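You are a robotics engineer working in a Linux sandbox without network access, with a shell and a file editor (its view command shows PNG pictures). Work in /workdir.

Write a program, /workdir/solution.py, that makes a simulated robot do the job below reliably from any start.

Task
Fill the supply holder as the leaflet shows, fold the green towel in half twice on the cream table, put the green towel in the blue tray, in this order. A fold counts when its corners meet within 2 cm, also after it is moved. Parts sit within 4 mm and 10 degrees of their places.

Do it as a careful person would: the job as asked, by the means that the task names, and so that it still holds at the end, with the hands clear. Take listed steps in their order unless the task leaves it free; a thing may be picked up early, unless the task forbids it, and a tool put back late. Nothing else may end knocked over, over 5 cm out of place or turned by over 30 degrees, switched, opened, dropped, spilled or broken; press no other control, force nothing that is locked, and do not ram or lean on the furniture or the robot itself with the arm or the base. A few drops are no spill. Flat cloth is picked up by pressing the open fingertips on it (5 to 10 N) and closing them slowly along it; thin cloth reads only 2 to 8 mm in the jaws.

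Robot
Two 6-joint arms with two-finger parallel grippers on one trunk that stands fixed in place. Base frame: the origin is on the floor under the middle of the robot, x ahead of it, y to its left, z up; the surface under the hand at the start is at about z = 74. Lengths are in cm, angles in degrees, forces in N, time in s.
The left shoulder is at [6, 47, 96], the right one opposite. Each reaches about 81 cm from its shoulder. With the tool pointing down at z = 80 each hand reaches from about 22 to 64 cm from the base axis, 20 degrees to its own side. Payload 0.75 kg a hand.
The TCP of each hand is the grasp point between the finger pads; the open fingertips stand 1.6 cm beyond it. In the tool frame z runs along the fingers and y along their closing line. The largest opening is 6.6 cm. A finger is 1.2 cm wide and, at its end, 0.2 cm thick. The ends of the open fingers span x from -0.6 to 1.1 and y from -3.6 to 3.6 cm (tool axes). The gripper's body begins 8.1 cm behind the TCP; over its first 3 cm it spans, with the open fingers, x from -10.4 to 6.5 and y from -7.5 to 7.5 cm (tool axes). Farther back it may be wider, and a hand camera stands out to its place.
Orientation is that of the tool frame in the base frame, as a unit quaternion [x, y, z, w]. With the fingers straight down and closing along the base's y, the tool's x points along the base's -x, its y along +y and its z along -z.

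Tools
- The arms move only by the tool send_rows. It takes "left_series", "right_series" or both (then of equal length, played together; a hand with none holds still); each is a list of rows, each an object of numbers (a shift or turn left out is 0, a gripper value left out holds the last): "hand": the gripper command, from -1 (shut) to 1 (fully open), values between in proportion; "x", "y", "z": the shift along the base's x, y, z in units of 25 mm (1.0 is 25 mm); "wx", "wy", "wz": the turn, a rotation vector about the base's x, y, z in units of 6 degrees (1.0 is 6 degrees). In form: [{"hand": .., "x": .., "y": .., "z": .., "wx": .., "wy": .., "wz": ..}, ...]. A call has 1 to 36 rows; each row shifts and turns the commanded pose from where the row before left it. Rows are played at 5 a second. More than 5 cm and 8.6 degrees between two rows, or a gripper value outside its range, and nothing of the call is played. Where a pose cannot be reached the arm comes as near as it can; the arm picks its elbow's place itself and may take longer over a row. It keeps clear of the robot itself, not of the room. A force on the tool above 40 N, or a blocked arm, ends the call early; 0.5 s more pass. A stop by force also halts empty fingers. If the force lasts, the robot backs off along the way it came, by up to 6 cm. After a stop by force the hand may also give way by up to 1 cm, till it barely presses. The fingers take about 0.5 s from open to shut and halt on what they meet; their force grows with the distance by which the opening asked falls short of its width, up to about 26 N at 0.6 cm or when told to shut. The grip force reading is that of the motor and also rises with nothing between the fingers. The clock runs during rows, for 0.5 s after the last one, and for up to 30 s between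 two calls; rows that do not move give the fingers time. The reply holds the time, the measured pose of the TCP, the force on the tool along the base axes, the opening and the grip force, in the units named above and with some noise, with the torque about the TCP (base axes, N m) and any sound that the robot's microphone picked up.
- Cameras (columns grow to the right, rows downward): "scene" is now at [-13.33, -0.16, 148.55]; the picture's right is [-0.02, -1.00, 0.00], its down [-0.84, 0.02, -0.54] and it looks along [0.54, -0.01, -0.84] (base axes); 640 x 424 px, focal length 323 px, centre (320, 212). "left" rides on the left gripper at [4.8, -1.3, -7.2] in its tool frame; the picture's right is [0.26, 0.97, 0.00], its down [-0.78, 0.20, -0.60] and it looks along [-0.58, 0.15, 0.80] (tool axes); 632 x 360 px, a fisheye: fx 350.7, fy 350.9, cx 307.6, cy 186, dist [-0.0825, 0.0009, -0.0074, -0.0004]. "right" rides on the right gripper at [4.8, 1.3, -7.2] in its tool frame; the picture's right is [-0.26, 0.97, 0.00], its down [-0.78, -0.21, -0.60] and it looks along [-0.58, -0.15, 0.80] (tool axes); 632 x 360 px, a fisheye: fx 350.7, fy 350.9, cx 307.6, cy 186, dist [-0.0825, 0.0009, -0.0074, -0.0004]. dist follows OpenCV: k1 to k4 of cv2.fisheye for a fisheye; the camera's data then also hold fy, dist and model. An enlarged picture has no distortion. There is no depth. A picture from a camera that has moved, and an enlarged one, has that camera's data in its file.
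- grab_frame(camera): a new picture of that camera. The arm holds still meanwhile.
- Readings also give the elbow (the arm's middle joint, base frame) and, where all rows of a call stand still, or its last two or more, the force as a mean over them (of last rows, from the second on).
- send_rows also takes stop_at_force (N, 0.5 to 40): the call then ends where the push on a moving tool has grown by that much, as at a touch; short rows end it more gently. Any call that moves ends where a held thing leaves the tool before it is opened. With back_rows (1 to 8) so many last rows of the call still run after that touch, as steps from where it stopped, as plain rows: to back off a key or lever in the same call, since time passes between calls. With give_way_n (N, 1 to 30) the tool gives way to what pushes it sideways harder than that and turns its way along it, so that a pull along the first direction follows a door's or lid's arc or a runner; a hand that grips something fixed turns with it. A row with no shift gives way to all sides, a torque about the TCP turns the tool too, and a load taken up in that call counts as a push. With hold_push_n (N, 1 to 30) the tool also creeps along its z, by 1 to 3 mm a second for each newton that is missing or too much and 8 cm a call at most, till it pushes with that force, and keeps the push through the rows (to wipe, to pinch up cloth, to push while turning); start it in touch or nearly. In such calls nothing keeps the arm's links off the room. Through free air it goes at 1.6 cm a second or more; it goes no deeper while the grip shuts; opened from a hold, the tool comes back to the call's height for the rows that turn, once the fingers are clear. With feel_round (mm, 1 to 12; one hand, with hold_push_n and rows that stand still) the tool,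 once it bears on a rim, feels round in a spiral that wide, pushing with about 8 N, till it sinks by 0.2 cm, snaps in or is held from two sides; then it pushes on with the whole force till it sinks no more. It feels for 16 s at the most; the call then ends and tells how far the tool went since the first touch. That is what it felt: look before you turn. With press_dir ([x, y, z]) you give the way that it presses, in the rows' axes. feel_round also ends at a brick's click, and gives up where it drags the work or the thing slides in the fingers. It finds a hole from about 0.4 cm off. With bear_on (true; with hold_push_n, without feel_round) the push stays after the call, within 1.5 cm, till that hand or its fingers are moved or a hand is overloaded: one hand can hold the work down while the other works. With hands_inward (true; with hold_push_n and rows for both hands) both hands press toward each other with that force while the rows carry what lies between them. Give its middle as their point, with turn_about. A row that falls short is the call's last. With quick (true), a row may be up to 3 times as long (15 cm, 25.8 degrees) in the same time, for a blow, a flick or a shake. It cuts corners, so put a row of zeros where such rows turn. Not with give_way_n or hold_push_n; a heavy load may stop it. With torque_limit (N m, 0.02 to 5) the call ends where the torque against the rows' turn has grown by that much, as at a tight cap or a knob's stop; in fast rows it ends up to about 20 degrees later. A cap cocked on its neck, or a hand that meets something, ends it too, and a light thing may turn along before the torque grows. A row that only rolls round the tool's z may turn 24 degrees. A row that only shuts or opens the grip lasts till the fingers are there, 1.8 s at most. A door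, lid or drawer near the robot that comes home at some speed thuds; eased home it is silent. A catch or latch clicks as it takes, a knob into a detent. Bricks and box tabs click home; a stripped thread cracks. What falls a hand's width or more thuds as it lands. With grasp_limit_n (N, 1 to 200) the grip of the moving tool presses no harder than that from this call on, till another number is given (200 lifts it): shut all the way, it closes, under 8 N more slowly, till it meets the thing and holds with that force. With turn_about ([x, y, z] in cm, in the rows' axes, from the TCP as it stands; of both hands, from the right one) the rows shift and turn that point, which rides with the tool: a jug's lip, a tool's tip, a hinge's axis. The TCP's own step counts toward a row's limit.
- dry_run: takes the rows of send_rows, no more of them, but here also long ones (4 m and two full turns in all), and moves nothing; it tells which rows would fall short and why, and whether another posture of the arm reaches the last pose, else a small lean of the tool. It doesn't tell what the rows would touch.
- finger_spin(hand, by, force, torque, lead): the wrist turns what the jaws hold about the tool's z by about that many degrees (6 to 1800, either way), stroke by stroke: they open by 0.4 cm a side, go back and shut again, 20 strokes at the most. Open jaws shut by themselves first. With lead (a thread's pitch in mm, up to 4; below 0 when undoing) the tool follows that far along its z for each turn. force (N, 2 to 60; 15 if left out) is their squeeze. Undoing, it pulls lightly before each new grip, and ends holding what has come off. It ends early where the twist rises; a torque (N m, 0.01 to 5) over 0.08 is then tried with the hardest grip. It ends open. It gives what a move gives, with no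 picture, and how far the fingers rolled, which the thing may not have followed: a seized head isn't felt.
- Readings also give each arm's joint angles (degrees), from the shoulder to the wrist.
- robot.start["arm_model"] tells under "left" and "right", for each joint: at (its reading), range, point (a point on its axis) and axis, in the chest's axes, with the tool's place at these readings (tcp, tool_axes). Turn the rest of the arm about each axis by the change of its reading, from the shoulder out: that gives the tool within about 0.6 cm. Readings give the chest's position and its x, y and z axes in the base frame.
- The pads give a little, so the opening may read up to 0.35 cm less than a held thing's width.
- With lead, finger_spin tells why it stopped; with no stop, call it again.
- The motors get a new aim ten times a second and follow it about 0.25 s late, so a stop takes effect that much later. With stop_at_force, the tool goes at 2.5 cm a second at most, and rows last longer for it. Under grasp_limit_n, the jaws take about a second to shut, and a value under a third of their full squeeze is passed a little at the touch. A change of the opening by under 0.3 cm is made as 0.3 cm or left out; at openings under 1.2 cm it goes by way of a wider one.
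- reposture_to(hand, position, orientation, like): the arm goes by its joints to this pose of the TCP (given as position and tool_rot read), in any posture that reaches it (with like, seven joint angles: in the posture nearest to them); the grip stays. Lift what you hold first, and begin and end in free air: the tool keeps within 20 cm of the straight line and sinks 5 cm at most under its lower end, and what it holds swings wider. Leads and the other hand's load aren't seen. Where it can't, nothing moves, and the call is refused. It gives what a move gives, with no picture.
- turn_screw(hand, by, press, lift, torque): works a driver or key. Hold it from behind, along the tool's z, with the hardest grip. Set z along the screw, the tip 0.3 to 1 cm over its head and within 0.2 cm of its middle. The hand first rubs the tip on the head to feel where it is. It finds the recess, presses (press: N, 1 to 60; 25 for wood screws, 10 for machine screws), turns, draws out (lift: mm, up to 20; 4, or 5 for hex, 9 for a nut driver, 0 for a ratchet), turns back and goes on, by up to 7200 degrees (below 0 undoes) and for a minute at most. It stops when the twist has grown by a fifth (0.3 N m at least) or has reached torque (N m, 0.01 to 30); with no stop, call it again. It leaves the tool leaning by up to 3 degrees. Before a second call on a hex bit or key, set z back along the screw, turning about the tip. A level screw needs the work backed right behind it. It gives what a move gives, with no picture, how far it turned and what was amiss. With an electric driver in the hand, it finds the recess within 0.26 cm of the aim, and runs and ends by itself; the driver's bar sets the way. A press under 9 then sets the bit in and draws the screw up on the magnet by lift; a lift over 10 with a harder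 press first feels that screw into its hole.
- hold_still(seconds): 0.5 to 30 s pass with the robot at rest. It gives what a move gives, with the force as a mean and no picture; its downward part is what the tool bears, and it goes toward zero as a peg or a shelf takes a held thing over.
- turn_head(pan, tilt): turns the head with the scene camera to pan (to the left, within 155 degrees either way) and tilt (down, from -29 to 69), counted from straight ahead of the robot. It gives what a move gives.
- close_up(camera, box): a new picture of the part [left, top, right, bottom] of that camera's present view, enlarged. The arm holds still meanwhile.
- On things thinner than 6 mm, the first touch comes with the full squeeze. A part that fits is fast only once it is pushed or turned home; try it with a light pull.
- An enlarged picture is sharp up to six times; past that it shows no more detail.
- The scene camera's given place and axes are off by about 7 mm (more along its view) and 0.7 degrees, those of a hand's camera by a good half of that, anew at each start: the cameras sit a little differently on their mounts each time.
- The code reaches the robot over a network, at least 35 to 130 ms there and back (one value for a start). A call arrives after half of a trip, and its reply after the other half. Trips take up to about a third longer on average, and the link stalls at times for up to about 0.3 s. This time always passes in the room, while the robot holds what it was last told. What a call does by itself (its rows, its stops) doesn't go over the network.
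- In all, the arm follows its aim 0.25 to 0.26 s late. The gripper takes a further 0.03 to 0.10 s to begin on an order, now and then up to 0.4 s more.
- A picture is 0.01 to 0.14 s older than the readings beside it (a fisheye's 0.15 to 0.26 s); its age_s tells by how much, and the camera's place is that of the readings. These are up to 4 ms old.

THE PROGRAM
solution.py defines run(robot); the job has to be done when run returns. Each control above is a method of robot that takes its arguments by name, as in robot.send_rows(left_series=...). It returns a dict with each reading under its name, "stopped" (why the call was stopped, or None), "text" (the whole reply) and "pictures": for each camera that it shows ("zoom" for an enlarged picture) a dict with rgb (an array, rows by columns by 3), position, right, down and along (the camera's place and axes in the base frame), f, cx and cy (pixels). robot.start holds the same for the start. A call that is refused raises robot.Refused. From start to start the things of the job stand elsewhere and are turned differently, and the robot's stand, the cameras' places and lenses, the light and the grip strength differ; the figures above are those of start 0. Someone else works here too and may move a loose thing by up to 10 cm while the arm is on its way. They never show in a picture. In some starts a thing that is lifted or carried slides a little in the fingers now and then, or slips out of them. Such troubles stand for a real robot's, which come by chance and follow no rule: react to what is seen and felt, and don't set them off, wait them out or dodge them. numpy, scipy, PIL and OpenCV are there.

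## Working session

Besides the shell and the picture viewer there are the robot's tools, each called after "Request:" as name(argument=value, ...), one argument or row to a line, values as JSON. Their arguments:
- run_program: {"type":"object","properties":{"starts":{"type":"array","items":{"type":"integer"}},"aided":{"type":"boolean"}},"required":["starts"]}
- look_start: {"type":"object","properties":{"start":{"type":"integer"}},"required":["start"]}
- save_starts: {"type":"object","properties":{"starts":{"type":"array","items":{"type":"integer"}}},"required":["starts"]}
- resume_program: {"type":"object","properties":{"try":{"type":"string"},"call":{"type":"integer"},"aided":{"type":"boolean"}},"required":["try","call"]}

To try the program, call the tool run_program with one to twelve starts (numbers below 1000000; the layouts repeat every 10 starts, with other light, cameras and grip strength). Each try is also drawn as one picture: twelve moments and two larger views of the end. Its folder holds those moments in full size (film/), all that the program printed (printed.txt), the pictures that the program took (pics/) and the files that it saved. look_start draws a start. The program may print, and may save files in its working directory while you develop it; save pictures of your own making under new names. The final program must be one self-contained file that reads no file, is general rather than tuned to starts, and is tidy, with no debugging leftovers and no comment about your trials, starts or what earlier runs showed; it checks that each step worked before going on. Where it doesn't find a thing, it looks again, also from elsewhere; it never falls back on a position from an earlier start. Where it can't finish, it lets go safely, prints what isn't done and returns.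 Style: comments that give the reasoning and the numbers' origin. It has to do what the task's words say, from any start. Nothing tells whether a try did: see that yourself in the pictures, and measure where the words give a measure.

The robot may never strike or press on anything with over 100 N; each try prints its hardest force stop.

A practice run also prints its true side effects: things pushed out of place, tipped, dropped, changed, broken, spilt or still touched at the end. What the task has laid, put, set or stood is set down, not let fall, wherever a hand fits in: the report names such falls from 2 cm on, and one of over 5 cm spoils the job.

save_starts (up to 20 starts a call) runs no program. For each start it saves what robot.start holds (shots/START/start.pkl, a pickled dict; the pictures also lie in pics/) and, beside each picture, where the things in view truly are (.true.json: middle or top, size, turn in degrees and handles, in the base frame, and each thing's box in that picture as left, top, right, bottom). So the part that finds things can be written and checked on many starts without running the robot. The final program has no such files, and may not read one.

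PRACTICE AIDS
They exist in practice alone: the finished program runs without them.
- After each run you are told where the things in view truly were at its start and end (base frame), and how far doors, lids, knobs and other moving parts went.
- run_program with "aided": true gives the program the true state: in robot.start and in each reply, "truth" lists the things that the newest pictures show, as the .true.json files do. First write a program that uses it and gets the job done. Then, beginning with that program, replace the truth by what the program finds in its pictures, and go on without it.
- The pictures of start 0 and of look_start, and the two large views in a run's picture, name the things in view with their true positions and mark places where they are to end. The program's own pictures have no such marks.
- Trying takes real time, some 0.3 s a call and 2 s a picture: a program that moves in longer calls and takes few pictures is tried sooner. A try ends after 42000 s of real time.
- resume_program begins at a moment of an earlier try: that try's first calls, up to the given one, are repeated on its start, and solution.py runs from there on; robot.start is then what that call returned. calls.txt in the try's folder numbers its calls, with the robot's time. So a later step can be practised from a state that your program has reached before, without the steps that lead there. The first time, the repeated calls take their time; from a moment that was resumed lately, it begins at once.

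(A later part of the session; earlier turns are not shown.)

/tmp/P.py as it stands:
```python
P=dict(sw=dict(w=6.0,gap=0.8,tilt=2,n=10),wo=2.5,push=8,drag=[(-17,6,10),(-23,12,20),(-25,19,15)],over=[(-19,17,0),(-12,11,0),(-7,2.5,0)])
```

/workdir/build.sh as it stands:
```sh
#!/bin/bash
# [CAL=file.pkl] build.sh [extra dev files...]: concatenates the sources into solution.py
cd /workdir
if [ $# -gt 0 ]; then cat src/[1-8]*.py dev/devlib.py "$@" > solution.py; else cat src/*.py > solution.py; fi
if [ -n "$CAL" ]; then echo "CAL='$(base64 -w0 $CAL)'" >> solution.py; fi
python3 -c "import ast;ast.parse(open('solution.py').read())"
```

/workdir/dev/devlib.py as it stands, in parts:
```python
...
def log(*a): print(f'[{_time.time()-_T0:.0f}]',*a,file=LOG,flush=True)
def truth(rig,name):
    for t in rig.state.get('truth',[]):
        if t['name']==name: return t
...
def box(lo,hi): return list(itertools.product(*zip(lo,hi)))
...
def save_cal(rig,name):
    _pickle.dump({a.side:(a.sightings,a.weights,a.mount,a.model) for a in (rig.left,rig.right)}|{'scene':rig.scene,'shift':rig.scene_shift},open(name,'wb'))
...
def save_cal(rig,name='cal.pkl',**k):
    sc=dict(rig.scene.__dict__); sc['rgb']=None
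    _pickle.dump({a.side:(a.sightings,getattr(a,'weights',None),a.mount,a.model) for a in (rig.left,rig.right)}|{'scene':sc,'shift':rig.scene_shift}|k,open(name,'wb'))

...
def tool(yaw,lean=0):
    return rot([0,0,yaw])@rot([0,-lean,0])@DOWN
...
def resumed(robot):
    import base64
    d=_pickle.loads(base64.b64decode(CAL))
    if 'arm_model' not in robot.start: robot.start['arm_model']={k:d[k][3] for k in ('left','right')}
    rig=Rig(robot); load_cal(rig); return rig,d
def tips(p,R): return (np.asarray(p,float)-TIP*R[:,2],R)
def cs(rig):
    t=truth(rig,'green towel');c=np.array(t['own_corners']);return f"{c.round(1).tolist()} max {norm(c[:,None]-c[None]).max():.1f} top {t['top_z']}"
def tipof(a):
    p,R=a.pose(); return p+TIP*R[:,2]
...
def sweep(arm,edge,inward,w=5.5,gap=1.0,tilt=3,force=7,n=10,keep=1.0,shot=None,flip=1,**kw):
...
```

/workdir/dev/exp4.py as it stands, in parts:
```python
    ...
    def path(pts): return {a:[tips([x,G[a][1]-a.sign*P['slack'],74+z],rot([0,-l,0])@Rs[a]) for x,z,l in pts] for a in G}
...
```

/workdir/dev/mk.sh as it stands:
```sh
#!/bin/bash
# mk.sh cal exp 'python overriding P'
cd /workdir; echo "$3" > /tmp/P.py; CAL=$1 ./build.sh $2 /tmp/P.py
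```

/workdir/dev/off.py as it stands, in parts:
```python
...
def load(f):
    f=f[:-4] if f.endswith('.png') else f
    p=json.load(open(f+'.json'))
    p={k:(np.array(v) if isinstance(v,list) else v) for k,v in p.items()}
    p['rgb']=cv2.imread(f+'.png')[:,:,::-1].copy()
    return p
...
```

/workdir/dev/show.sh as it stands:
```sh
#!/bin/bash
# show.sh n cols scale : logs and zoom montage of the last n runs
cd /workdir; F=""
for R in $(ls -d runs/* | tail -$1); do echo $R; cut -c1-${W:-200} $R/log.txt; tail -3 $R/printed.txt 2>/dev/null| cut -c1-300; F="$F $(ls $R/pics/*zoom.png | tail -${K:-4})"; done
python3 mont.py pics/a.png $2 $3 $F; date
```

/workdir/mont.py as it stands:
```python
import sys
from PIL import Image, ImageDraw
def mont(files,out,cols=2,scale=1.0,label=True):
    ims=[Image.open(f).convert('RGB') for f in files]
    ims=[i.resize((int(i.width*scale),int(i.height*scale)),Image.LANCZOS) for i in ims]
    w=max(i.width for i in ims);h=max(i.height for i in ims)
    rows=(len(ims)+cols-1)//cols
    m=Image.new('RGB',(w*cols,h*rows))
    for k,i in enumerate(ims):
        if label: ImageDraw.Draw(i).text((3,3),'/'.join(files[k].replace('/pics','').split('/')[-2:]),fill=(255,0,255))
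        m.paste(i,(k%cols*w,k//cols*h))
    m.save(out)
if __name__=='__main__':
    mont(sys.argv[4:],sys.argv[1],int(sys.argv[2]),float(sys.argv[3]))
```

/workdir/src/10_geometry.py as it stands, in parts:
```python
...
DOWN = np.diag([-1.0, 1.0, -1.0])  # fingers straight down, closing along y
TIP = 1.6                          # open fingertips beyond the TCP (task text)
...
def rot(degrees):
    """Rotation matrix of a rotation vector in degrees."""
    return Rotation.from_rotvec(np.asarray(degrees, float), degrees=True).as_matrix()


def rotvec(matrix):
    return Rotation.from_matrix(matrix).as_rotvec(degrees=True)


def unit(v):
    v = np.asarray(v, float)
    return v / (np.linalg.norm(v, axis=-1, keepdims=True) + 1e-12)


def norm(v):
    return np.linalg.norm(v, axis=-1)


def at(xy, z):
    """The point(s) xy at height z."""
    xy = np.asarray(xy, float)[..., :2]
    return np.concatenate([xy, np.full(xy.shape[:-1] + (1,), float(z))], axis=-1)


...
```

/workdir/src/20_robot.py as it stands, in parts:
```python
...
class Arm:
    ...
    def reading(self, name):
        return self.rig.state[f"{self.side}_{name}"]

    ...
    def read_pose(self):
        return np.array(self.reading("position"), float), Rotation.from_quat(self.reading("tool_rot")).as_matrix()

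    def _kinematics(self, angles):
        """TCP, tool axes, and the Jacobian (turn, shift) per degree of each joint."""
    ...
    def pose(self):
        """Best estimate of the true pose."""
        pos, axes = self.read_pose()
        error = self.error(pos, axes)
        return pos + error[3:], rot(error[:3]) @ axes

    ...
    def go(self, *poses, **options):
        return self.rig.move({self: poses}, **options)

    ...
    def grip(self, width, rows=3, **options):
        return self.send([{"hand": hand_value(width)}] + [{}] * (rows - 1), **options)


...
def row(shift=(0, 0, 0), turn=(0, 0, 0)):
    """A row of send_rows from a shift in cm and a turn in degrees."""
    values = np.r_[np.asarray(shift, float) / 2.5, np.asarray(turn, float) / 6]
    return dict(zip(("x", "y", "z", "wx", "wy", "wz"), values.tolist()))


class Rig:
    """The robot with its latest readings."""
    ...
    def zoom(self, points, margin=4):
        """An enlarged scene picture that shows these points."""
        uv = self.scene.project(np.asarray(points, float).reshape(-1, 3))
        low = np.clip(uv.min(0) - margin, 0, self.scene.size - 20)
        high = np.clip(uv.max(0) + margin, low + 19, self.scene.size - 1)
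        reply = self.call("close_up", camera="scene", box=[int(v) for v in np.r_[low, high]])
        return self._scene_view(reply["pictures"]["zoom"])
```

Request:
resume_program(
  try="runs/009_start1",
  call=42,
  aided=true,
)

```text
start 1: the program ran to its end; ended at 97 s after 15 calls; force stops 0; side effects: none; picture: runs/017_start1/film.png
truly, at the start (base frame, cm): green wire spool middle [42.2, 47.9, 75.5], turned -106.0 degrees; red wire spool middle [43.5, 39.5, 75.5], turned 169.0 degrees; black wire spool middle [41.1, 29.8, 75.5], turned 156.0 degrees; glue bottle middle [32.7, 34.9, 77.9], turned -107.0 degrees; blue fuse jar middle [29.2, 43.0, 76.1], turned 176.0 degrees; yellow grease pot middle [32.2, 53.2, 75.6], turned 138.0 degrees; green towel middle [50.4, 0.6, 74.1], its own corners [[35.0, 20.6, 74.1], [37.2, -19.4, 74.1], [64.9, -19.0, 74.1], [62.7, 21.1, 74.1]], 100% lying open; cream table top [60.0, 1.5, 74.0], turned -90.0 degrees; towel tray top [45.0, -33.0, 74.4], turned -90.0 degrees; blue tray middle [45.0, -33.0, 75.7], turned -90.0 degrees
truly, at the end (base frame, cm): green wire spool middle [42.2, 47.9, 75.5], turned -106.0 degrees; red wire spool middle [43.5, 39.5, 75.5], turned 169.0 degrees; black wire spool middle [41.1, 29.8, 75.5], turned 156.0 degrees; glue bottle middle [32.7, 34.9, 77.9], turned -107.0 degrees; blue fuse jar middle [29.2, 43.0, 76.1], turned 176.0 degrees; yellow grease pot middle [32.2, 53.2, 75.6], turned 138.0 degrees; green towel middle [38.3, -7.8, 74.7], its own corners [[44.4, 3.7, 74.1], [44.3, -0.7, 74.8], [43.0, 1.7, 76.3], [45.1, 2.3, 74.3]], 29% lying open; cream table top [60.0, 1.5, 74.0], turned -90.0 degrees; towel tray top [45.0, -33.0, 74.4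], turned -90.0 degrees; blue tray middle [45.0, -33.0, 75.7], turned -90.0 degrees
```

```bash
cd /workdir; K=5 W=250 dev/show.sh 1 3 0.7
```

```text
runs/017_start1
[0] {'sw': {'w': 6.0, 'gap': 0.8, 'tilt': 2, 'n': 10}, 'wo': 2.5, 'push': 8, 'drag': [(-17, 6, 10), (-23, 12, 20), (-25, 19, 15)], 'over': [(-19, 17, 0), (-12, 11, 0), (-7, 2.5, 0)]}
[18] down [-0.04  0.07  0.23] right t=83.2 p=[ 38.   -18.68  75.93] w=[ 1.98 -0.14 -0.04] F=[-1.7, -2.8, 15.9] width=6.02 gf=0.7 [-0.38, 0.2, -0.08]
[35] shut [0.12 2.44 0.32] right t=86.0 p=[ 38.15 -16.3   76.02] w=[ 1.67 -0.29 -0.31] F=[-2.8, -6.0, 9.9] width=0.45 gf=10.3
[59] None
[61] dragged [[44.6, 3.8, 74.1], [42.4, -26.3, 91.2], [42.9, -26.0, 91.3], [45.3, 2.4, 74.3]] max 34.7 top 93.6
[61] 0.38 [ 36.96 -24.18  91.58]
[87] None
[90] laid [[44.4, 3.7, 74.1], [44.2, -7.0, 77.5], [44.8, -4.7, 76.6], [45.2, 2.3, 74.3]] max 11.2 top 79.1
[90] 0.38 [38.63 -4.7  77.07]
[104] open [[44.4, 3.7, 74.1], [44.7, -4.2, 77.6], [44.6, -3.3, 76.3], [45.1, 2.3, 74.3]] max 8.6 top 78.2
[116] pushed [[44.4, 3.7, 74.1], [44.3, -0.7, 74.8], [43.0, 1.7, 76.3], [45.1, 2.3, 74.3]] max 4.5 top 77.3
[116] [38.9   3.33 76.71]
[119] end [[44.4, 3.7, 74.1], [44.3, -0.7, 74.8], [43.0, 1.7, 76.3], [45.1, 2.3, 74.3]] max 4.5 top 77.3
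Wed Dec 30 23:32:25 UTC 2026
```

View /workdir/pics/a.png

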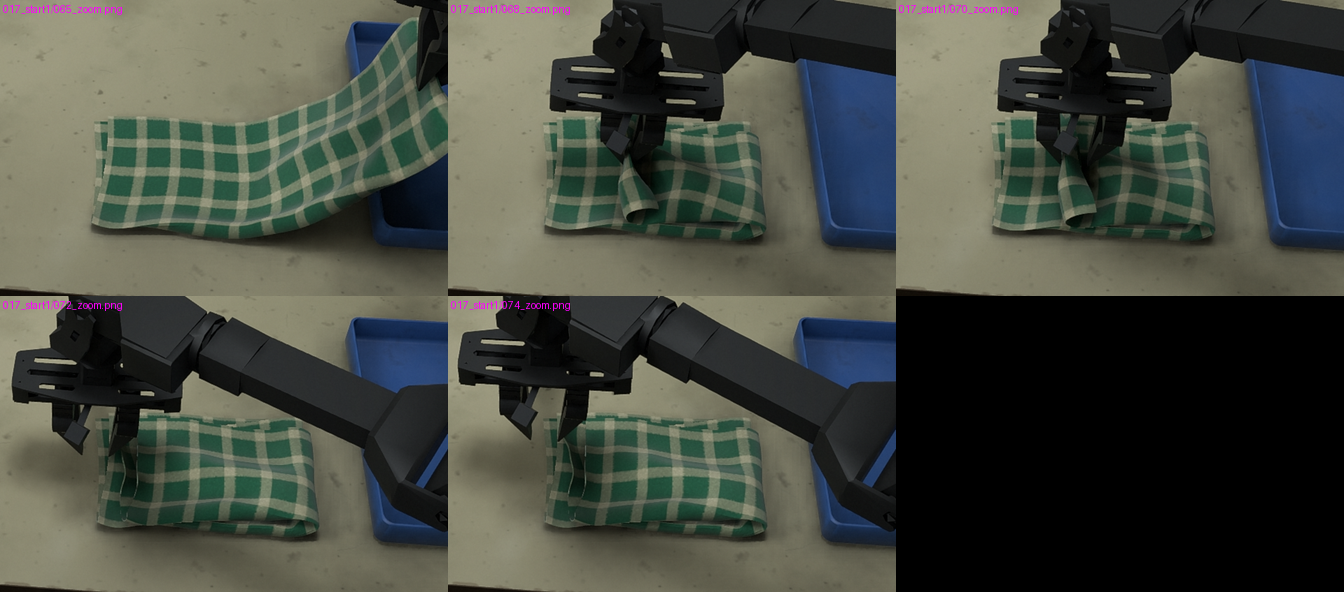

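```bash
cd /workdir
cat > dev/exp12.py <<'E'
def run(robot):
    rig,d=resumed(robot); OFF=np.array([-0.2,-1.0,0])
    shot=lambda s:(rig.zoom(box([28,-10,74],[48,20,82])),log(s,cs(rig)))
    own=lambda:np.array(truth(rig,'green towel')['own_corners'])+OFF
    A=rig.left; log(P); C=own()
    l=(C[0]+C[3])/2;r=(C[1]+C[2])/2; u=unit(at(l-r,0)); ex=np.array([u[1],-u[0],0])
    E=l-6.7*ex; E[1]=max(C[0][1],C[3][1])-0.5
    R0=sweep(A,E,-u,flip=-1,**P['sw']); log(cs(rig))
    if A.width<0.25: return
    x=E[0]
    T=lambda y,z,l=0:tips([x,y,74+z],rot([-l,0,0])@DOWN)
    log(A.go(*[T(*p) for p in P['drag']],speed=12)); shot('dragged'); log(A.width,tipof(A))
    C=own(); ye=(C[1][1]+C[2][1])/2; x=(C[1][0]+C[2][0])/2-6.7
    log(A.go(*[T(ye+a,b,c) for a,b,c in P['over']],speed=12)); shot('laid'); log(A.width,tipof(A)-OFF)
    A.grip(P['wo'],rows=2); shot('open')
    A.go(*[T(ye+a,b,c) for a,b,c in P['push']],speed=10); shot('pushed'); log(tipof(A)-OFF)
    A.go(T(ye,10,30),([32,38,98],DOWN),speed=22)
    shot('end'); rig.zoom(box([30,ye-3,74],[46,ye+8,77])); save_cal(rig)
E
dev/mk.sh runs/009_start1/cal.pkl dev/exp12.py "P=dict(sw=dict(w=5.5,gap=0.8,tilt=2,n=10),wo=2.5,drag=[(18,6,10),(22,12,20),(22,18,15)],over=[(19,17,0),(12,11,0),(6.5,2.5,0)],push=[(2,2.0,10),(-4,2.0,25)])"
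```

```text
(no output)
```

Request:
resume_program(
  try="runs/009_start1",
  call=42,
  aided=true,
)

```text
start 1: the program ran to its end; ended at 99 s after 16 calls; force stops 0; side effects: none; picture: runs/018_start1/film.png
truly, at the start (base frame, cm): green wire spool middle [42.2, 47.9, 75.5], turned -106.0 degrees; red wire spool middle [43.5, 39.5, 75.5], turned 169.0 degrees; black wire spool middle [41.1, 29.8, 75.5], turned 156.0 degrees; glue bottle middle [32.7, 34.9, 77.9], turned -107.0 degrees; blue fuse jar middle [29.2, 43.0, 76.1], turned 176.0 degrees; yellow grease pot middle [32.2, 53.2, 75.6], turned 138.0 degrees; green towel middle [50.4, 0.6, 74.1], its own corners [[35.0, 20.6, 74.1], [37.2, -19.4, 74.1], [64.9, -19.0, 74.1], [62.7, 21.1, 74.1]], 100% lying open; cream table top [60.0, 1.5, 74.0], turned -90.0 degrees; towel tray top [45.0, -33.0, 74.4], turned -90.0 degrees; blue tray middle [45.0, -33.0, 75.7], turned -90.0 degrees
truly, at the end (base frame, cm): green wire spool middle [42.2, 47.9, 75.5], turned -106.0 degrees; red wire spool middle [43.5, 39.5, 75.5], turned 169.0 degrees; black wire spool middle [41.1, 29.8, 75.5], turned 156.0 degrees; glue bottle middle [32.7, 34.9, 77.9], turned -107.0 degrees; blue fuse jar middle [29.2, 43.0, 76.1], turned 176.0 degrees; yellow grease pot middle [32.2, 53.2, 75.6], turned 138.0 degrees; green towel middle [38.4, 4.8, 74.6], its own corners [[45.0, -4.4, 74.7], [44.8, -3.7, 74.1], [45.1, -4.9, 74.2], [45.6, -4.4, 74.4]], 28% lying open; cream table top [60.0, 1.5, 74.0], turned -90.0 degrees; towel tray top [45.0, -33.0, 74.4], turned -90.0 degrees; blue tray middle [45.0, -33.0, 75.7], turned -90.0 degrees
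```

```bash
cd /workdir; K=6 W=250 dev/show.sh 1 3 0.7
```

```text
runs/018_start1
[0] {'sw': {'w': 5.5, 'gap': 0.8, 'tilt': 2, 'n': 10}, 'wo': 2.5, 'drag': [(18, 6, 10), (22, 12, 20), (22, 18, 15)], 'over': [(19, 17, 0), (12, 11, 0), (6.5, 2.5, 0)], 'push': [(2, 2.0, 10), (-4, 2.0, 25)]}
[18] down [-0.11 -0.09  0.04] left t=83.2 p=[37.8  17.92 75.74] w=[-2.19  0.01  0.12] F=[-3.0, 1.9, 17.0] width=5.57 gf=1.1 [0.56, 0.28, 0.11]
[45] shut [ 0.14 -2.17  0.1 ] left t=86.0 p=[38.04 15.85 75.8 ] w=[-2.53 -0.16  0.49] F=[-3.1, 6.4, 9.1] width=0.4 gf=8.1
[45] [[42.6, 21.2, 74.1], [44.8, -17.6, 74.1], [45.0, -18.8, 74.2], [44.5, 20.2, 76.1]] max 40.1 top 77.5
[70] None
[71] dragged [[39.4, 27.9, 89.7], [44.8, -3.8, 74.1], [45.2, -4.9, 74.2], [41.0, 28.0, 90.2]] max 36.8 top 93.6
[71] 0.34 [37.15 21.84 90.56]
[98] None
[100] laid [[43.8, 5.7, 76.5], [44.8, -3.7, 74.1], [45.1, -4.9, 74.2], [45.7, 4.1, 79.3]] max 10.9 top 80.4
[100] 0.34 [38.66  2.23 76.94]
[111] open [[44.3, 4.8, 74.8], [44.7, -3.7, 74.1], [45.1, -4.9, 74.2], [45.9, 2.0, 78.2]] max 9.8 top 80.1
[129] pushed [[45.0, -4.4, 74.7], [44.8, -3.7, 74.1], [45.1, -4.9, 74.2], [45.6, -4.4, 74.4]] max 1.2 top 78.5
[129] [38.23 -8.12 75.61]
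[139] end [[45.0, -4.4, 74.7], [44.8, -3.7, 74.1], [45.1, -4.9, 74.2], [45.6, -4.4, 74.4]] max 1.2 top 78.5
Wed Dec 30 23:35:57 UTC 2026
```

View /workdir/pics/a.png

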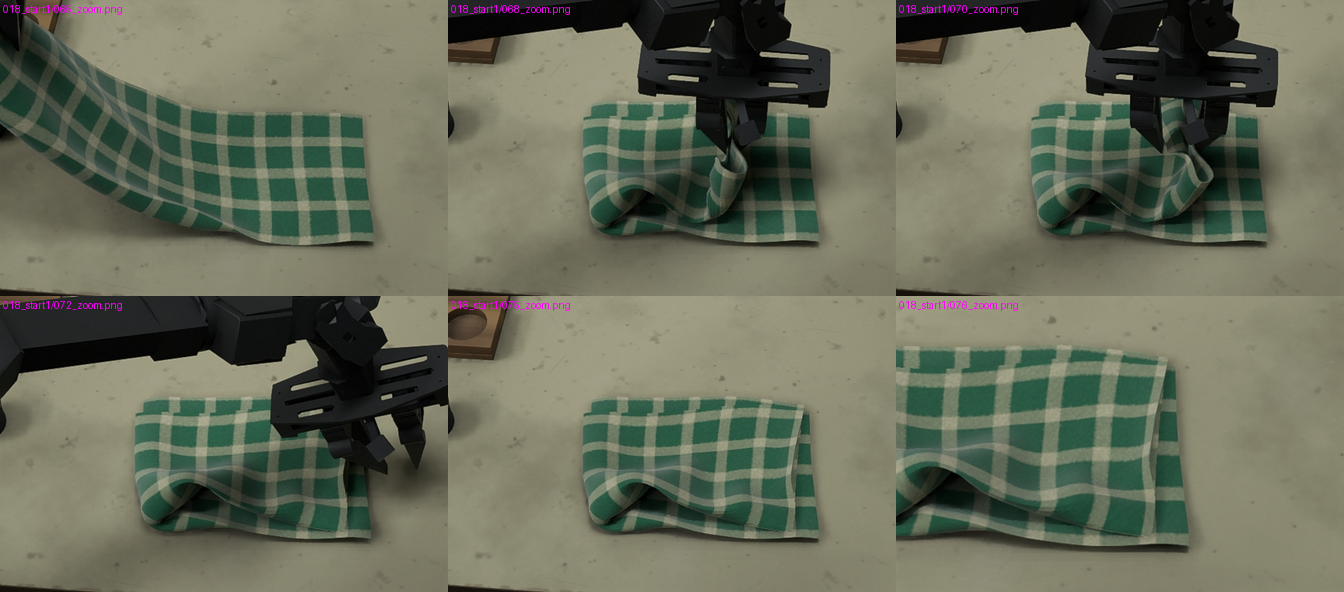

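```bash
cd /workdir
tail -3 runs/018_start1/calls.txt
cat > dev/exp13.py <<'E'
def run(robot):
    rig,d=resumed(robot); OFF=np.array([-0.2,-1.0,0])
    own=lambda:np.array(truth(rig,'green towel')['own_corners'])+OFF
    A=rig.right; log(P); C=own()
    E=C.mean(0)-[P['ix'],0,0]; E[1]=C[:,1].min()+0.3
    near=lambda s:(rig.zoom(box(E-[9,6,0],E+[7,14,5])),log(s,cs(rig)))
    shot=lambda s:(rig.zoom(box([32,-44,74],[58,-24,80])),log(s,cs(rig)))
    R0=sweep(A,E,[0,1,0],**P['sw']); near('pinched')
    if A.width<0.3: return
    T=lambda x,y,z,yaw,l=0:tips([x,y,74+z],rot([0,0,yaw])@rot([l,0,0])@DOWN)
    log(A.go(T(E[0],E[1]+3,7,0,15),T(E[0],E[1]+8,22,0,15),speed=12)); rig.zoom(box([30,-8,74],[46,12,98])); log('up',cs(rig),A.width,tipof(A))
    yt=-34+P['ix']-7
    log(A.go(T(46,-16,24,-45,10),T(54,yt,23,-90,15),speed=15)); log(tipof(A))
    log(A.go(*[T(a,yt,b,-90,c) for a,b,c in P['lay']],speed=12)); shot('laid'); log(A.width,tipof(A)-OFF)
    A.grip(6.6,rows=3); shot('open'); p,Rr=A.pose()
    A.go((p+[-3,0,4],Rr),([28,-45,100],tool(-45)),speed=20)
    shot('end')
E
dev/mk.sh runs/009_start1/cal.pkl dev/exp13.py "P=dict(ix=6,sw=dict(w=6.5,gap=0.8,tilt=4,n=10),lay=[(53,17,20),(49,12,30),(44,8,40),(40,5.5,45)])"
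```

```text
56 99.2 s send_rows
57 99.3 s close_up
58 99.4 s close_up
```

Request:
resume_program(
  try="runs/018_start1",
  call=58,
  aided=true,
)

```text
start 1: the program ran to its end; ended at 124 s after 15 calls; force stops 0; side effects: none; picture: runs/019_start1/film.png
truly, at the start (base frame, cm): green wire spool middle [42.2, 47.9, 75.5], turned -106.0 degrees; red wire spool middle [43.5, 39.5, 75.5], turned 169.0 degrees; black wire spool middle [41.1, 29.8, 75.5], turned 156.0 degrees; glue bottle middle [32.7, 34.9, 77.9], turned -107.0 degrees; blue fuse jar middle [29.2, 43.0, 76.1], turned 176.0 degrees; yellow grease pot middle [32.2, 53.2, 75.6], turned 138.0 degrees; green towel middle [50.4, 0.6, 74.1], its own corners [[35.0, 20.6, 74.1], [37.2, -19.4, 74.1], [64.9, -19.0, 74.1], [62.7, 21.1, 74.1]], 100% lying open; cream table top [60.0, 1.5, 74.0], turned -90.0 degrees; towel tray top [45.0, -33.0, 74.4], turned -90.0 degrees; blue tray middle [45.0, -33.0, 75.7], turned -90.0 degrees
truly, at the end (base frame, cm): green wire spool middle [42.2, 47.9, 75.5], turned -106.0 degrees; red wire spool middle [43.5, 39.5, 75.5], turned 169.0 degrees; black wire spool middle [41.1, 29.8, 75.5], turned 156.0 degrees; glue bottle middle [32.7, 34.9, 77.9], turned -107.0 degrees; blue fuse jar middle [29.2, 43.0, 76.1], turned 176.0 degrees; yellow grease pot middle [32.2, 53.2, 75.6], turned 138.0 degrees; green towel middle [45.9, -33.0, 75.4], its own corners [[43.9, -42.6, 74.5], [38.4, -40.1, 74.5], [38.4, -42.0, 74.5], [40.5, -42.6, 74.5]], 28% lying open; cream table top [60.0, 1.5, 74.0], turned -90.0 degrees; towel tray top [45.0, -33.0, 74.4], turned -90.0 degrees; blue tray middle [45.0, -33.0, 75.7], turned -90.0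 degrees
```

```bash
cd /workdir; K=5 W=250 dev/show.sh 1 3 0.7
```

```text
runs/019_start1
[149] {'ix': 6, 'sw': {'w': 6.5, 'gap': 0.8, 'tilt': 4, 'n': 10}, 'lay': [(53, 17, 20), (49, 12, 30), (44, 8, 40), (40, 5.5, 45)]}
[173] down [-0.11  0.29  0.59] right t=106.8 p=[38.82 -2.99 76.29] w=[ 4.64 -0.11  0.07] F=[-1.7, -2.3, 11.5] width=6.53 gf=0.7 [-0.48, 0.16, 0.0]
[202] shut [0.64 2.89 0.53] right t=109.6 p=[39.55 -0.38 76.22] w=[ 4.44 -0.38 -0.52] F=[-2.5, -6.7, 8.3] width=0.48 gf=32.2
[204] pinched [[45.4, -0.8, 78.1], [43.8, -2.2, 74.1], [43.7, -3.2, 74.1], [45.6, -2.1, 77.2]] max 5.0 top 78.4
[228] None
[230] up [[45.0, 2.6, 96.7], [41.6, 0.7, 92.6], [41.5, -0.4, 93.4], [43.0, -0.4, 94.2]] max 5.7 top 98.4 0.46 [38.32  2.94 94.84]
[268] None
[268] [ 53.75 -34.57  96.71]
[289] None
[291] laid [[43.4, -40.1, 84.4], [44.1, -35.1, 80.3], [42.4, -35.7, 81.3], [41.7, -38.0, 82.1]] max 6.5 top 87.6
[291] 0.45 [ 46.28 -34.39  84.27]
[305] open [[43.7, -40.9, 76.1], [40.9, -35.2, 74.5], [41.3, -34.6, 75.8], [41.5, -37.0, 75.7]] max 6.7 top 84.0
[319] end [[43.9, -42.6, 74.5], [38.4, -40.1, 74.5], [38.4, -42.0, 74.5], [40.5, -42.6, 74.5]] max 6.0 top 79.5
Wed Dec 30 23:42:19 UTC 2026
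```

View /workdir/pics/a.png

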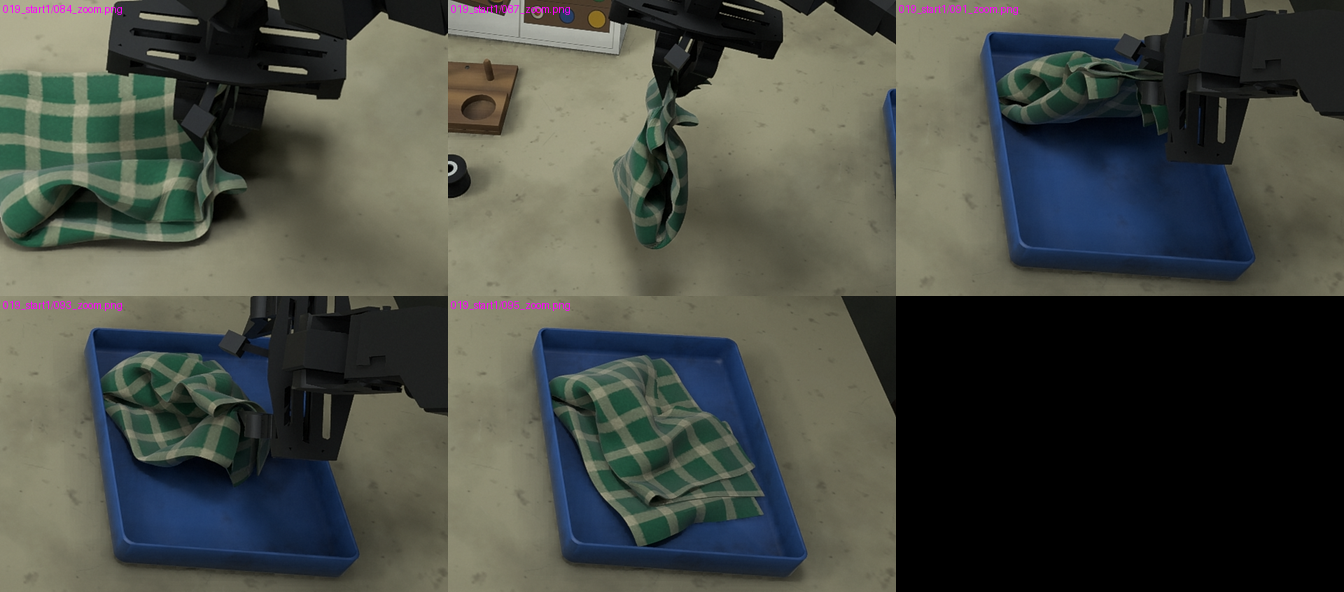

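```bash
cd /workdir
cat > dev/ik.py <<'E'
import sys,pickle,numpy as np
sys.path.insert(0,'/workdir')
src=''.join(open(f'/workdir/src/{n}').read() for n in ('10_geometry.py','20_robot.py'))
exec(src)
np.set_printoptions(precision=1,suppress=True,linewidth=200)
class Rb: start=pickle.load(open('/workdir/shots/1/start.pkl','rb'))
rig=Rig(Rb)
def tips(p,R): return (np.asarray(p,float)-TIP*R[:,2],R)
def track(arm,poses,show=True):
    ang=np.array(arm.reading('joint angles'),float); p0,R0,_=arm._kinematics(ang); out=[]
    for p1,R1 in poses:
        w=rotvec(R1@R0.T)
        for s in np.linspace(0,1,12)[1:]:
            pos,axes=p0+(p1-p0)*s,rot(w*s)@R0
            for _ in range(30):
                tcp,tool,J=arm._kinematics(ang); miss=np.r_[rotvec(axes@tool.T),pos-tcp]
                if norm(miss)<.05: break
                st=np.linalg.solve(J.T@J+1e-4*np.eye(6),J.T@miss); ang[arm.JOINTS]+=st/max(1,abs(st).max()/10)
        p0,R0=p1,R1; out.append(ang.copy())
        if show: print(p1,ang,round(norm(miss),1))
    return out
if __name__=='__main__':
    for fl in (0,180):
      for xt in (40,55):
        print('flip',fl,xt)
        T=lambda x,y,z,yaw,l=0:tips([x+xt-45,y,74+z],rot([0,0,yaw])@rot([l,0,0])@rot([0,0,fl])@DOWN)
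        pre=[T(38,-10,15,-90*(fl>0)+180*(fl>0)*0,0)] if False else []
        if fl: pre=[tips([38,-10,90],rot([0,0,90])@DOWN)]
        track(rig.right,pre+[T(38,-3,0,0,4),T(46,-16,24,-45,10),T(54,-34,23,-90,15),T(49,-34,12,-90,30),T(44,-34,8,-90,40),T(40,-34,5.5,-90,48)])
E
python3 dev/ik.py
cat > dev/exp14.py <<'E'
def run(robot):
    rig=Rig(robot); A=rig.right
    T=lambda x,y,z,yaw,l=0,fl=0:tips([x,y,74+z],rot([0,0,yaw])@rot([l,0,0])@rot([0,0,fl])@DOWN)
    for poses in ([T(46,-16,24,-45,10),T(54,-34,23,-90,15),T(49,-34,12,-90,30),T(44,-34,8,-90,40),T(40,-34,5.5,-90,48)],[T(38,10,3,0,0)],[T(20,-12,3,-90,40)]):
        read=[A.read_pose()]+poses
        rows=[row(b[0]-a[0],rotvec(b[1]@a[1].T)) for a,b in zip(read,read[1:])]
        r=robot.dry_run(right_series=rows); log({k:v for k,v in r.items() if k not in rig.state or k=='text'})
E
./build.sh dev/exp14.py
```

```text
flip 0 40
[33.  -3.1 75.6] [57.6 45.8  0.  79.   2.8 51.9 55.9] 0.0
[ 40.8 -16.2  99.6] [41.2 14.6  0.  83.7  0.7 71.8 86. ] 0.0
[ 48.6 -34.   98.5] [ 19.1   8.6   0.   94.8  -5.4  62.5 111. ] 0.0
[ 43.2 -34.   87.4] [ 25.5   4.8   0.  128.9 -34.3  22.4 144.6] 0.0
[ 38.  -34.   83.2] [  34.2    6.4    0.   146.1 -108.3   22.3  227.1] 0.0
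[ 33.8 -34.   80.6] [  45.    14.7    0.   155.8 -127.8   41.7  259.8] 0.0
flip 0 55
[48.  -3.1 75.6] [45.3 69.7  0.  30.5  2.9 77.  44.7] 0.0
[ 55.8 -16.2  99.6] [30.9 47.2  0.  28.9  2.5 94.2 76.2] 0.0
[ 63.6 -34.   98.5] [ 13.9  40.8   0.   43.4  -3.6  81.2 103.9] 0.0
[ 58.2 -34.   87.4] [ 17.1  26.1   0.   95.3 -16.6  30.8 119.2] 0.0
[ 53.  -34.   83.2] [ 20.8  22.7   0.  116.9 -80.4  13.4 186.4] 0.0
[ 48.8 -34.   80.6] [  24.9   24.2    0.   129.9 -135.3   26.3  245.6] 0.0
flip 180 40
[ 38.  -10.   91.6] [ 49.2  29.3   0.   75.5  -0.   75.2 -40.9] 0.0
[33.  -3.1 75.6] [  57.6   45.8    0.    79.     2.7   51.8 -124. ] 0.0
[ 40.8 -16.2  99.6] [ 41.2  14.6   0.   83.7   0.6  71.8 -94. ] 0.0
[ 48.6 -34.   98.5] [ 19.1   8.6   0.   94.8  -5.5  62.5 -69. ] 0.0
[ 43.2 -34.   87.4] [ 25.5   4.8   0.  128.9 -34.5  22.5 -35.2] 0.0
[ 38.  -34.   83.2] [  34.2    6.4    0.   146.1 -108.1   22.4   46.9] 0.0
[ 33.8 -34.   80.6] [  45.1   14.7    0.   155.8 -127.6   41.7   79.7] 0.0
flip 180 55
[ 38.  -10.   91.6] [ 49.2  29.3   0.   75.5  -0.   75.2 -40.9] 0.0
[48.  -3.1 75.6] [  45.3   69.6    0.    30.7    2.8   76.9 -135.3] 0.0
[ 55.8 -16.2  99.6] [  30.9   47.1    0.    29.     2.4   94.2 -103.8] 0.0
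[ 63.6 -34.   98.5] [ 13.9  40.8   0.   43.4  -3.7  81.2 -76. ] 0.0
[ 58.2 -34.   87.4] [ 17.1  26.1   0.   95.3 -16.8  30.8 -60.6] 0.0
[ 53.  -34.   83.2] [ 20.8  22.7   0.  116.9 -80.4  13.5   6.3] 0.0
[ 48.8 -34.   80.6] [  24.9   24.2    0.   129.9 -135.    26.4   65.4] 0.0
```

Request:
run_program(
  starts=[1],
  aided=true,
)

```text
start 1: the program ran to its end; ended at 0 s after 3 calls; force stops 0; side effects: none; picture: runs/020_start1/film.png
truly, at the start (base frame, cm): green wire spool middle [42.2, 47.9, 75.5], turned -106.0 degrees; red wire spool middle [43.5, 39.5, 75.5], turned 169.0 degrees; black wire spool middle [41.1, 29.8, 75.5], turned 156.0 degrees; glue bottle middle [32.7, 34.9, 77.9], turned -107.0 degrees; blue fuse jar middle [29.2, 43.0, 76.1], turned 176.0 degrees; yellow grease pot middle [32.2, 53.2, 75.6], turned 138.0 degrees; green towel middle [50.4, 0.6, 74.1], its own corners [[35.0, 20.6, 74.1], [37.2, -19.4, 74.1], [64.9, -19.0, 74.1], [62.7, 21.1, 74.1]], 100% lying open; cream table top [60.0, 1.5, 74.0], turned -90.0 degrees; towel tray top [45.0, -33.0, 74.4], turned -90.0 degrees; blue tray middle [45.0, -33.0, 75.7], turned -90.0 degrees
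truly, at the end (base frame, cm): green wire spool middle [42.2, 47.9, 75.5], turned -106.0 degrees; red wire spool middle [43.5, 39.5, 75.5], turned 169.0 degrees; black wire spool middle [41.1, 29.8, 75.5], turned 156.0 degrees; glue bottle middle [32.7, 34.9, 77.9], turned -107.0 degrees; blue fuse jar middle [29.2, 43.0, 76.1], turned 176.0 degrees; yellow grease pot middle [32.2, 53.2, 75.6], turned 138.0 degrees; green towel middle [50.4, 0.6, 74.1], its own corners [[35.0, 20.6, 74.1], [37.2, -19.4, 74.1], [64.9, -19.0, 74.1], [62.7, 21.1, 74.1]], 100% lying open; cream table top [60.0, 1.5, 74.0], turned -90.0 degrees; towel tray top [45.0, -33.0, 74.4], turned -90.0 degrees; blue tray middle [45.0, -33.0, 75.7], turned -90.0 degrees
```

```bash
cd /workdir; cat $(ls -d runs/* | tail -1)/log.txt
```

```text
[1] {'text': 'right hand would fall short: row 4, 5 (row 4: joint 6 at its end (1 is at the shoulder); short by 2.8 cm and 4.0 degrees; another posture of the arm reaches the last pose)', 'right hand would fall short': 'row 4, 5 (row 4: joint 6 at its end (1 is at the shoulder); short by 2.8 cm and 4.0 degrees; another posture of the arm reaches the last pose)'}
[1] {'text': 'right hand would fall short: row 1 (row 1: the arm is stretched; short by 9.7 cm and 1.0 degrees; no clear posture reaches the last pose from here; it does with the tool turned by [21.0, -21.0, 0.0] degrees about the base axes)', 'right hand would fall short': 'row 1 (row 1: the arm is stretched; short by 9.7 cm and 1.0 degrees; no clear posture reaches the last pose from here; it does with the tool turned by [21.0, -21.0, 0.0] degrees about the base axes)'}
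[1] {'text': 'right hand would fall short: row 1 (row 1: joint 6 at its end (1 is at the shoulder); short by 7.3 cm and 27.0 degrees; no clear posture reaches the last pose from here)', 'right hand would fall short': 'row 1 (row 1: joint 6 at its end (1 is at the shoulder); short by 7.3 cm and 27.0 degrees; no clear posture reaches the last pose from here)'}
```

```bash
cd /workdir
cat > dev/exp13.py <<'E'
def run(robot):
    rig,d=resumed(robot); OFF=np.array([-0.2,-1.0,0])
    own=lambda:np.array(truth(rig,'green towel')['own_corners'])+OFF
    A=rig.right; log(P); C=own(); fl=P['fl']
    E=C.mean(0)-[P['ix'],0,0]; E[1]=C[:,1].min()+0.3
    near=lambda s:(rig.zoom(box(E-[9,6,0],E+[7,14,5])),log(s,cs(rig)))
    shot=lambda s:(rig.zoom(box([32,-44,74],[58,-20,80])),log(s,cs(rig)))
    if fl: A.go(([36,-22,95],tool(90)),speed=22)
    R0=sweep(A,E,[0,1,0],flip=-1 if fl else 1,**P['sw']); log(cs(rig))
    if A.width<0.3: return
    T=lambda x,y,z,yaw,l=0:tips([x,y,74+z],rot([0,0,yaw])@rot([l,0,0])@rot([0,0,fl])@DOWN)
    for seg in P['path']:
        log(A.go(*[T(*p) for p in seg],speed=12)); shot('seg'); log(A.width,tipof(A)-OFF)
    A.grip(6.6,rows=3); shot('open'); p,Rr=A.pose()
    A.go((p-5*Rr[:,2]+[0,0,1],Rr),(p-8*Rr[:,2]+[0,0,12],Rr),speed=15)
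    shot('end')
E
dev/mk.sh runs/009_start1/cal.pkl dev/exp13.py "P=dict(ix=6,fl=180,sw=dict(w=6.5,gap=0.8,tilt=4,n=10),path=[[(39,-1,7,0,15),(40,0,21,0,15),(46,-16,23,-45,10),(55,-35,22,-90,15),(54,-35,17,-90,20)],[(49,-35,12,-90,30),(44,-35,8,-90,40),(40,-35,5.5,-90,48)]])"
```

```text
(no output)
```

Request:
resume_program(
  try="runs/018_start1",
  call=58,
  aided=true,
)

```text
start 1: the program ran to its end; ended at 124 s after 14 calls; force stops 0; side effects: none; picture: runs/021_start1/film.png
truly, at the start (base frame, cm): green wire spool middle [42.2, 47.9, 75.5], turned -106.0 degrees; red wire spool middle [43.5, 39.5, 75.5], turned 169.0 degrees; black wire spool middle [41.1, 29.8, 75.5], turned 156.0 degrees; glue bottle middle [32.7, 34.9, 77.9], turned -107.0 degrees; blue fuse jar middle [29.2, 43.0, 76.1], turned 176.0 degrees; yellow grease pot middle [32.2, 53.2, 75.6], turned 138.0 degrees; green towel middle [50.4, 0.6, 74.1], its own corners [[35.0, 20.6, 74.1], [37.2, -19.4, 74.1], [64.9, -19.0, 74.1], [62.7, 21.1, 74.1]], 100% lying open; cream table top [60.0, 1.5, 74.0], turned -90.0 degrees; towel tray top [45.0, -33.0, 74.4], turned -90.0 degrees; blue tray middle [45.0, -33.0, 75.7], turned -90.0 degrees
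truly, at the end (base frame, cm): green wire spool middle [42.2, 47.9, 75.5], turned -106.0 degrees; red wire spool middle [43.5, 39.5, 75.5], turned 169.0 degrees; black wire spool middle [41.1, 29.8, 75.5], turned 156.0 degrees; glue bottle middle [32.7, 34.9, 77.9], turned -107.0 degrees; blue fuse jar middle [29.2, 43.0, 76.1], turned 176.0 degrees; yellow grease pot middle [32.2, 53.2, 75.6], turned 138.0 degrees; green towel middle [43.5, -33.1, 75.0], its own corners [[33.0, -38.1, 74.9], [34.3, -37.7, 74.5], [33.0, -37.8, 74.5], [33.2, -38.4, 74.8]], 27% lying open; cream table top [60.0, 1.5, 74.0], turned -90.0 degrees; towel tray top [45.0, -33.0, 74.4], turned -90.0 degrees; blue tray middle [45.0, -33.0, 75.7], turned -90.0 degrees
```

```bash
cd /workdir; dev/mk.sh runs/009_start1/cal.pkl dev/exp13.py "P=dict(ix=6,fl=0,sw=dict(w=6.5,gap=0.8,tilt=4,n=10),path=[[(39,-8,5,0,25),(42,-20,7,0,40),(44,-30,7,0,45)],[(45,-37.5,6.5,0,48)]])"
```

```text
(no output)
```

Request:
resume_program(
  try="runs/018_start1",
  call=58,
  aided=true,
)

```text
start 1: the program ran to its end; ended at 120 s after 13 calls; force stops 0; side effects: none; picture: runs/022_start1/film.png
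truly, at the start (base frame, cm): green wire spool middle [42.2, 47.9, 75.5], turned -106.0 degrees; red wire spool middle [43.5, 39.5, 75.5], turned 169.0 degrees; black wire spool middle [41.1, 29.8, 75.5], turned 156.0 degrees; glue bottle middle [32.7, 34.9, 77.9], turned -107.0 degrees; blue fuse jar middle [29.2, 43.0, 76.1], turned 176.0 degrees; yellow grease pot middle [32.2, 53.2, 75.6], turned 138.0 degrees; green towel middle [50.4, 0.6, 74.1], its own corners [[35.0, 20.6, 74.1], [37.2, -19.4, 74.1], [64.9, -19.0, 74.1], [62.7, 21.1, 74.1]], 100% lying open; cream table top [60.0, 1.5, 74.0], turned -90.0 degrees; towel tray top [45.0, -33.0, 74.4], turned -90.0 degrees; blue tray middle [45.0, -33.0, 75.7], turned -90.0 degrees
truly, at the end (base frame, cm): green wire spool middle [42.2, 47.9, 75.5], turned -106.0 degrees; red wire spool middle [43.5, 39.5, 75.5], turned 169.0 degrees; black wire spool middle [41.1, 29.8, 75.5], turned 156.0 degrees; glue bottle middle [32.7, 34.9, 77.9], turned -107.0 degrees; blue fuse jar middle [29.2, 43.0, 76.1], turned 176.0 degrees; yellow grease pot middle [32.2, 53.2, 75.6], turned 138.0 degrees; green towel middle [44.3, -29.1, 76.2], its own corners [[49.6, -41.0, 74.9], [43.1, -21.6, 74.9], [48.7, -40.8, 74.5], [49.7, -41.2, 74.7]], 28% lying open; cream table top [60.0, 1.5, 74.0], turned -90.0 degrees; towel tray top [45.0, -33.0, 74.4], turned -90.0 degrees; blue tray middle [45.0, -33.0, 75.7], turned -90.0 degrees
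```

```bash
cd /workdir; K=4 W=200 dev/show.sh 2 4 0.55
```

```text
runs/021_start1
[0] {'ix': 6, 'fl': 180, 'sw': {'w': 6.5, 'gap': 0.8, 'tilt': 4, 'n': 10}, 'path': [[(39, -1, 7, 0, 15), (40, 0, 21, 0, 15), (46, -16, 23, -45, 10), (55, -35, 22, -90, 15), (54, -35, 17, -90, 20)], [(
[26] down [-0.   -0.03  0.43] right t=108.0 p=[38.92 -3.29 76.13] w=[   0.35    6.38 -179.58] F=[-2.0, -4.4, 11.8] width=6.54 gf=1.5 [-0.47, 0.02, -0.05]
[51] shut [0.58 2.77 0.54] right t=110.8 p=[39.5  -0.49 76.23] w=[   0.77    6.23 -179.72] F=[-4.6, -9.0, 9.2] width=0.53 gf=8.4
[51] [[44.5, 2.7, 79.6], [43.1, -0.9, 75.3], [43.8, -0.7, 76.4], [44.7, 0.8, 80.1]] max 5.8 top 80.1
[103] None
[105] seg [[53.6, -39.0, 94.9], [52.4, -36.6, 90.6], [51.8, -37.0, 91.2], [52.3, -38.7, 94.5]] max 5.1 top 94.9
[105] 0.48 [ 53.41 -33.49  89.5 ]
[122] None
[124] seg [[36.7, -39.9, 83.9], [39.0, -37.1, 80.9], [38.1, -37.6, 81.1], [36.6, -39.3, 83.9]] max 4.7 top 84.1
[124] 0.46 [ 40.52 -33.89  80.91]
[133] open [[36.0, -39.0, 80.6], [36.8, -36.3, 77.9], [35.7, -36.9, 78.8], [36.0, -38.7, 80.4]] max 3.9 top 80.8
[142] end [[33.0, -38.1, 74.9], [34.3, -37.7, 74.5], [33.0, -37.8, 74.5], [33.2, -38.4, 74.8]] max 1.4 top 78.9
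runs/022_start1
[0] {'ix': 6, 'fl': 0, 'sw': {'w': 6.5, 'gap': 0.8, 'tilt': 4, 'n': 10}, 'path': [[(39, -8, 5, 0, 25), (42, -20, 7, 0, 40), (44, -30, 7, 0, 45)], [(45, -37.5, 6.5, 0, 48)]]}
[19] down [-0.09  0.13  0.44] right t=106.9 p=[38.83 -3.13 76.14] w=[ 4.08 -0.11 -0.05] F=[-2.6, -2.7, 12.4] width=6.54 gf=1.1 [-0.53, 0.08, -0.09]
[54] shut [0.62 2.94 0.51] right t=110.3 p=[39.53 -0.34 76.2 ] w=[ 4.67 -0.38 -0.63] F=[-0.4, -3.9, 8.9] width=1.01 gf=31.1
[54] [[44.7, -1.6, 79.2], [43.4, -2.1, 74.3], [41.9, -3.0, 74.4], [44.4, -2.7, 74.9]] max 5.7 top 79.2
[87] None
[89] seg [[48.9, -33.2, 82.0], [49.0, -22.9, 74.4], [45.8, -30.5, 77.7], [47.8, -31.5, 78.4]] max 12.8 top 83.9
[89] 0.96 [ 43.45 -28.41  80.76]
[101] None
[103] seg [[49.8, -41.2, 80.5], [43.2, -22.2, 74.5], [47.0, -38.3, 77.1], [48.9, -39.3, 77.6]] max 21.0 top 83.4
[103] 0.96 [ 44.75 -36.25  80.2 ]
[118] open [[49.4, -40.9, 75.8], [43.1, -21.6, 74.9], [48.5, -40.8, 74.5], [49.3, -41.0, 75.6]] max 20.4 top 80.8
[131] end [[49.6, -41.0, 74.9], [43.1, -21.6, 74.9], [48.7, -40.8, 74.5], [49.7, -41.2, 74.7]] max 20.7 top 80.8
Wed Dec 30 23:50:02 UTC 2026
```

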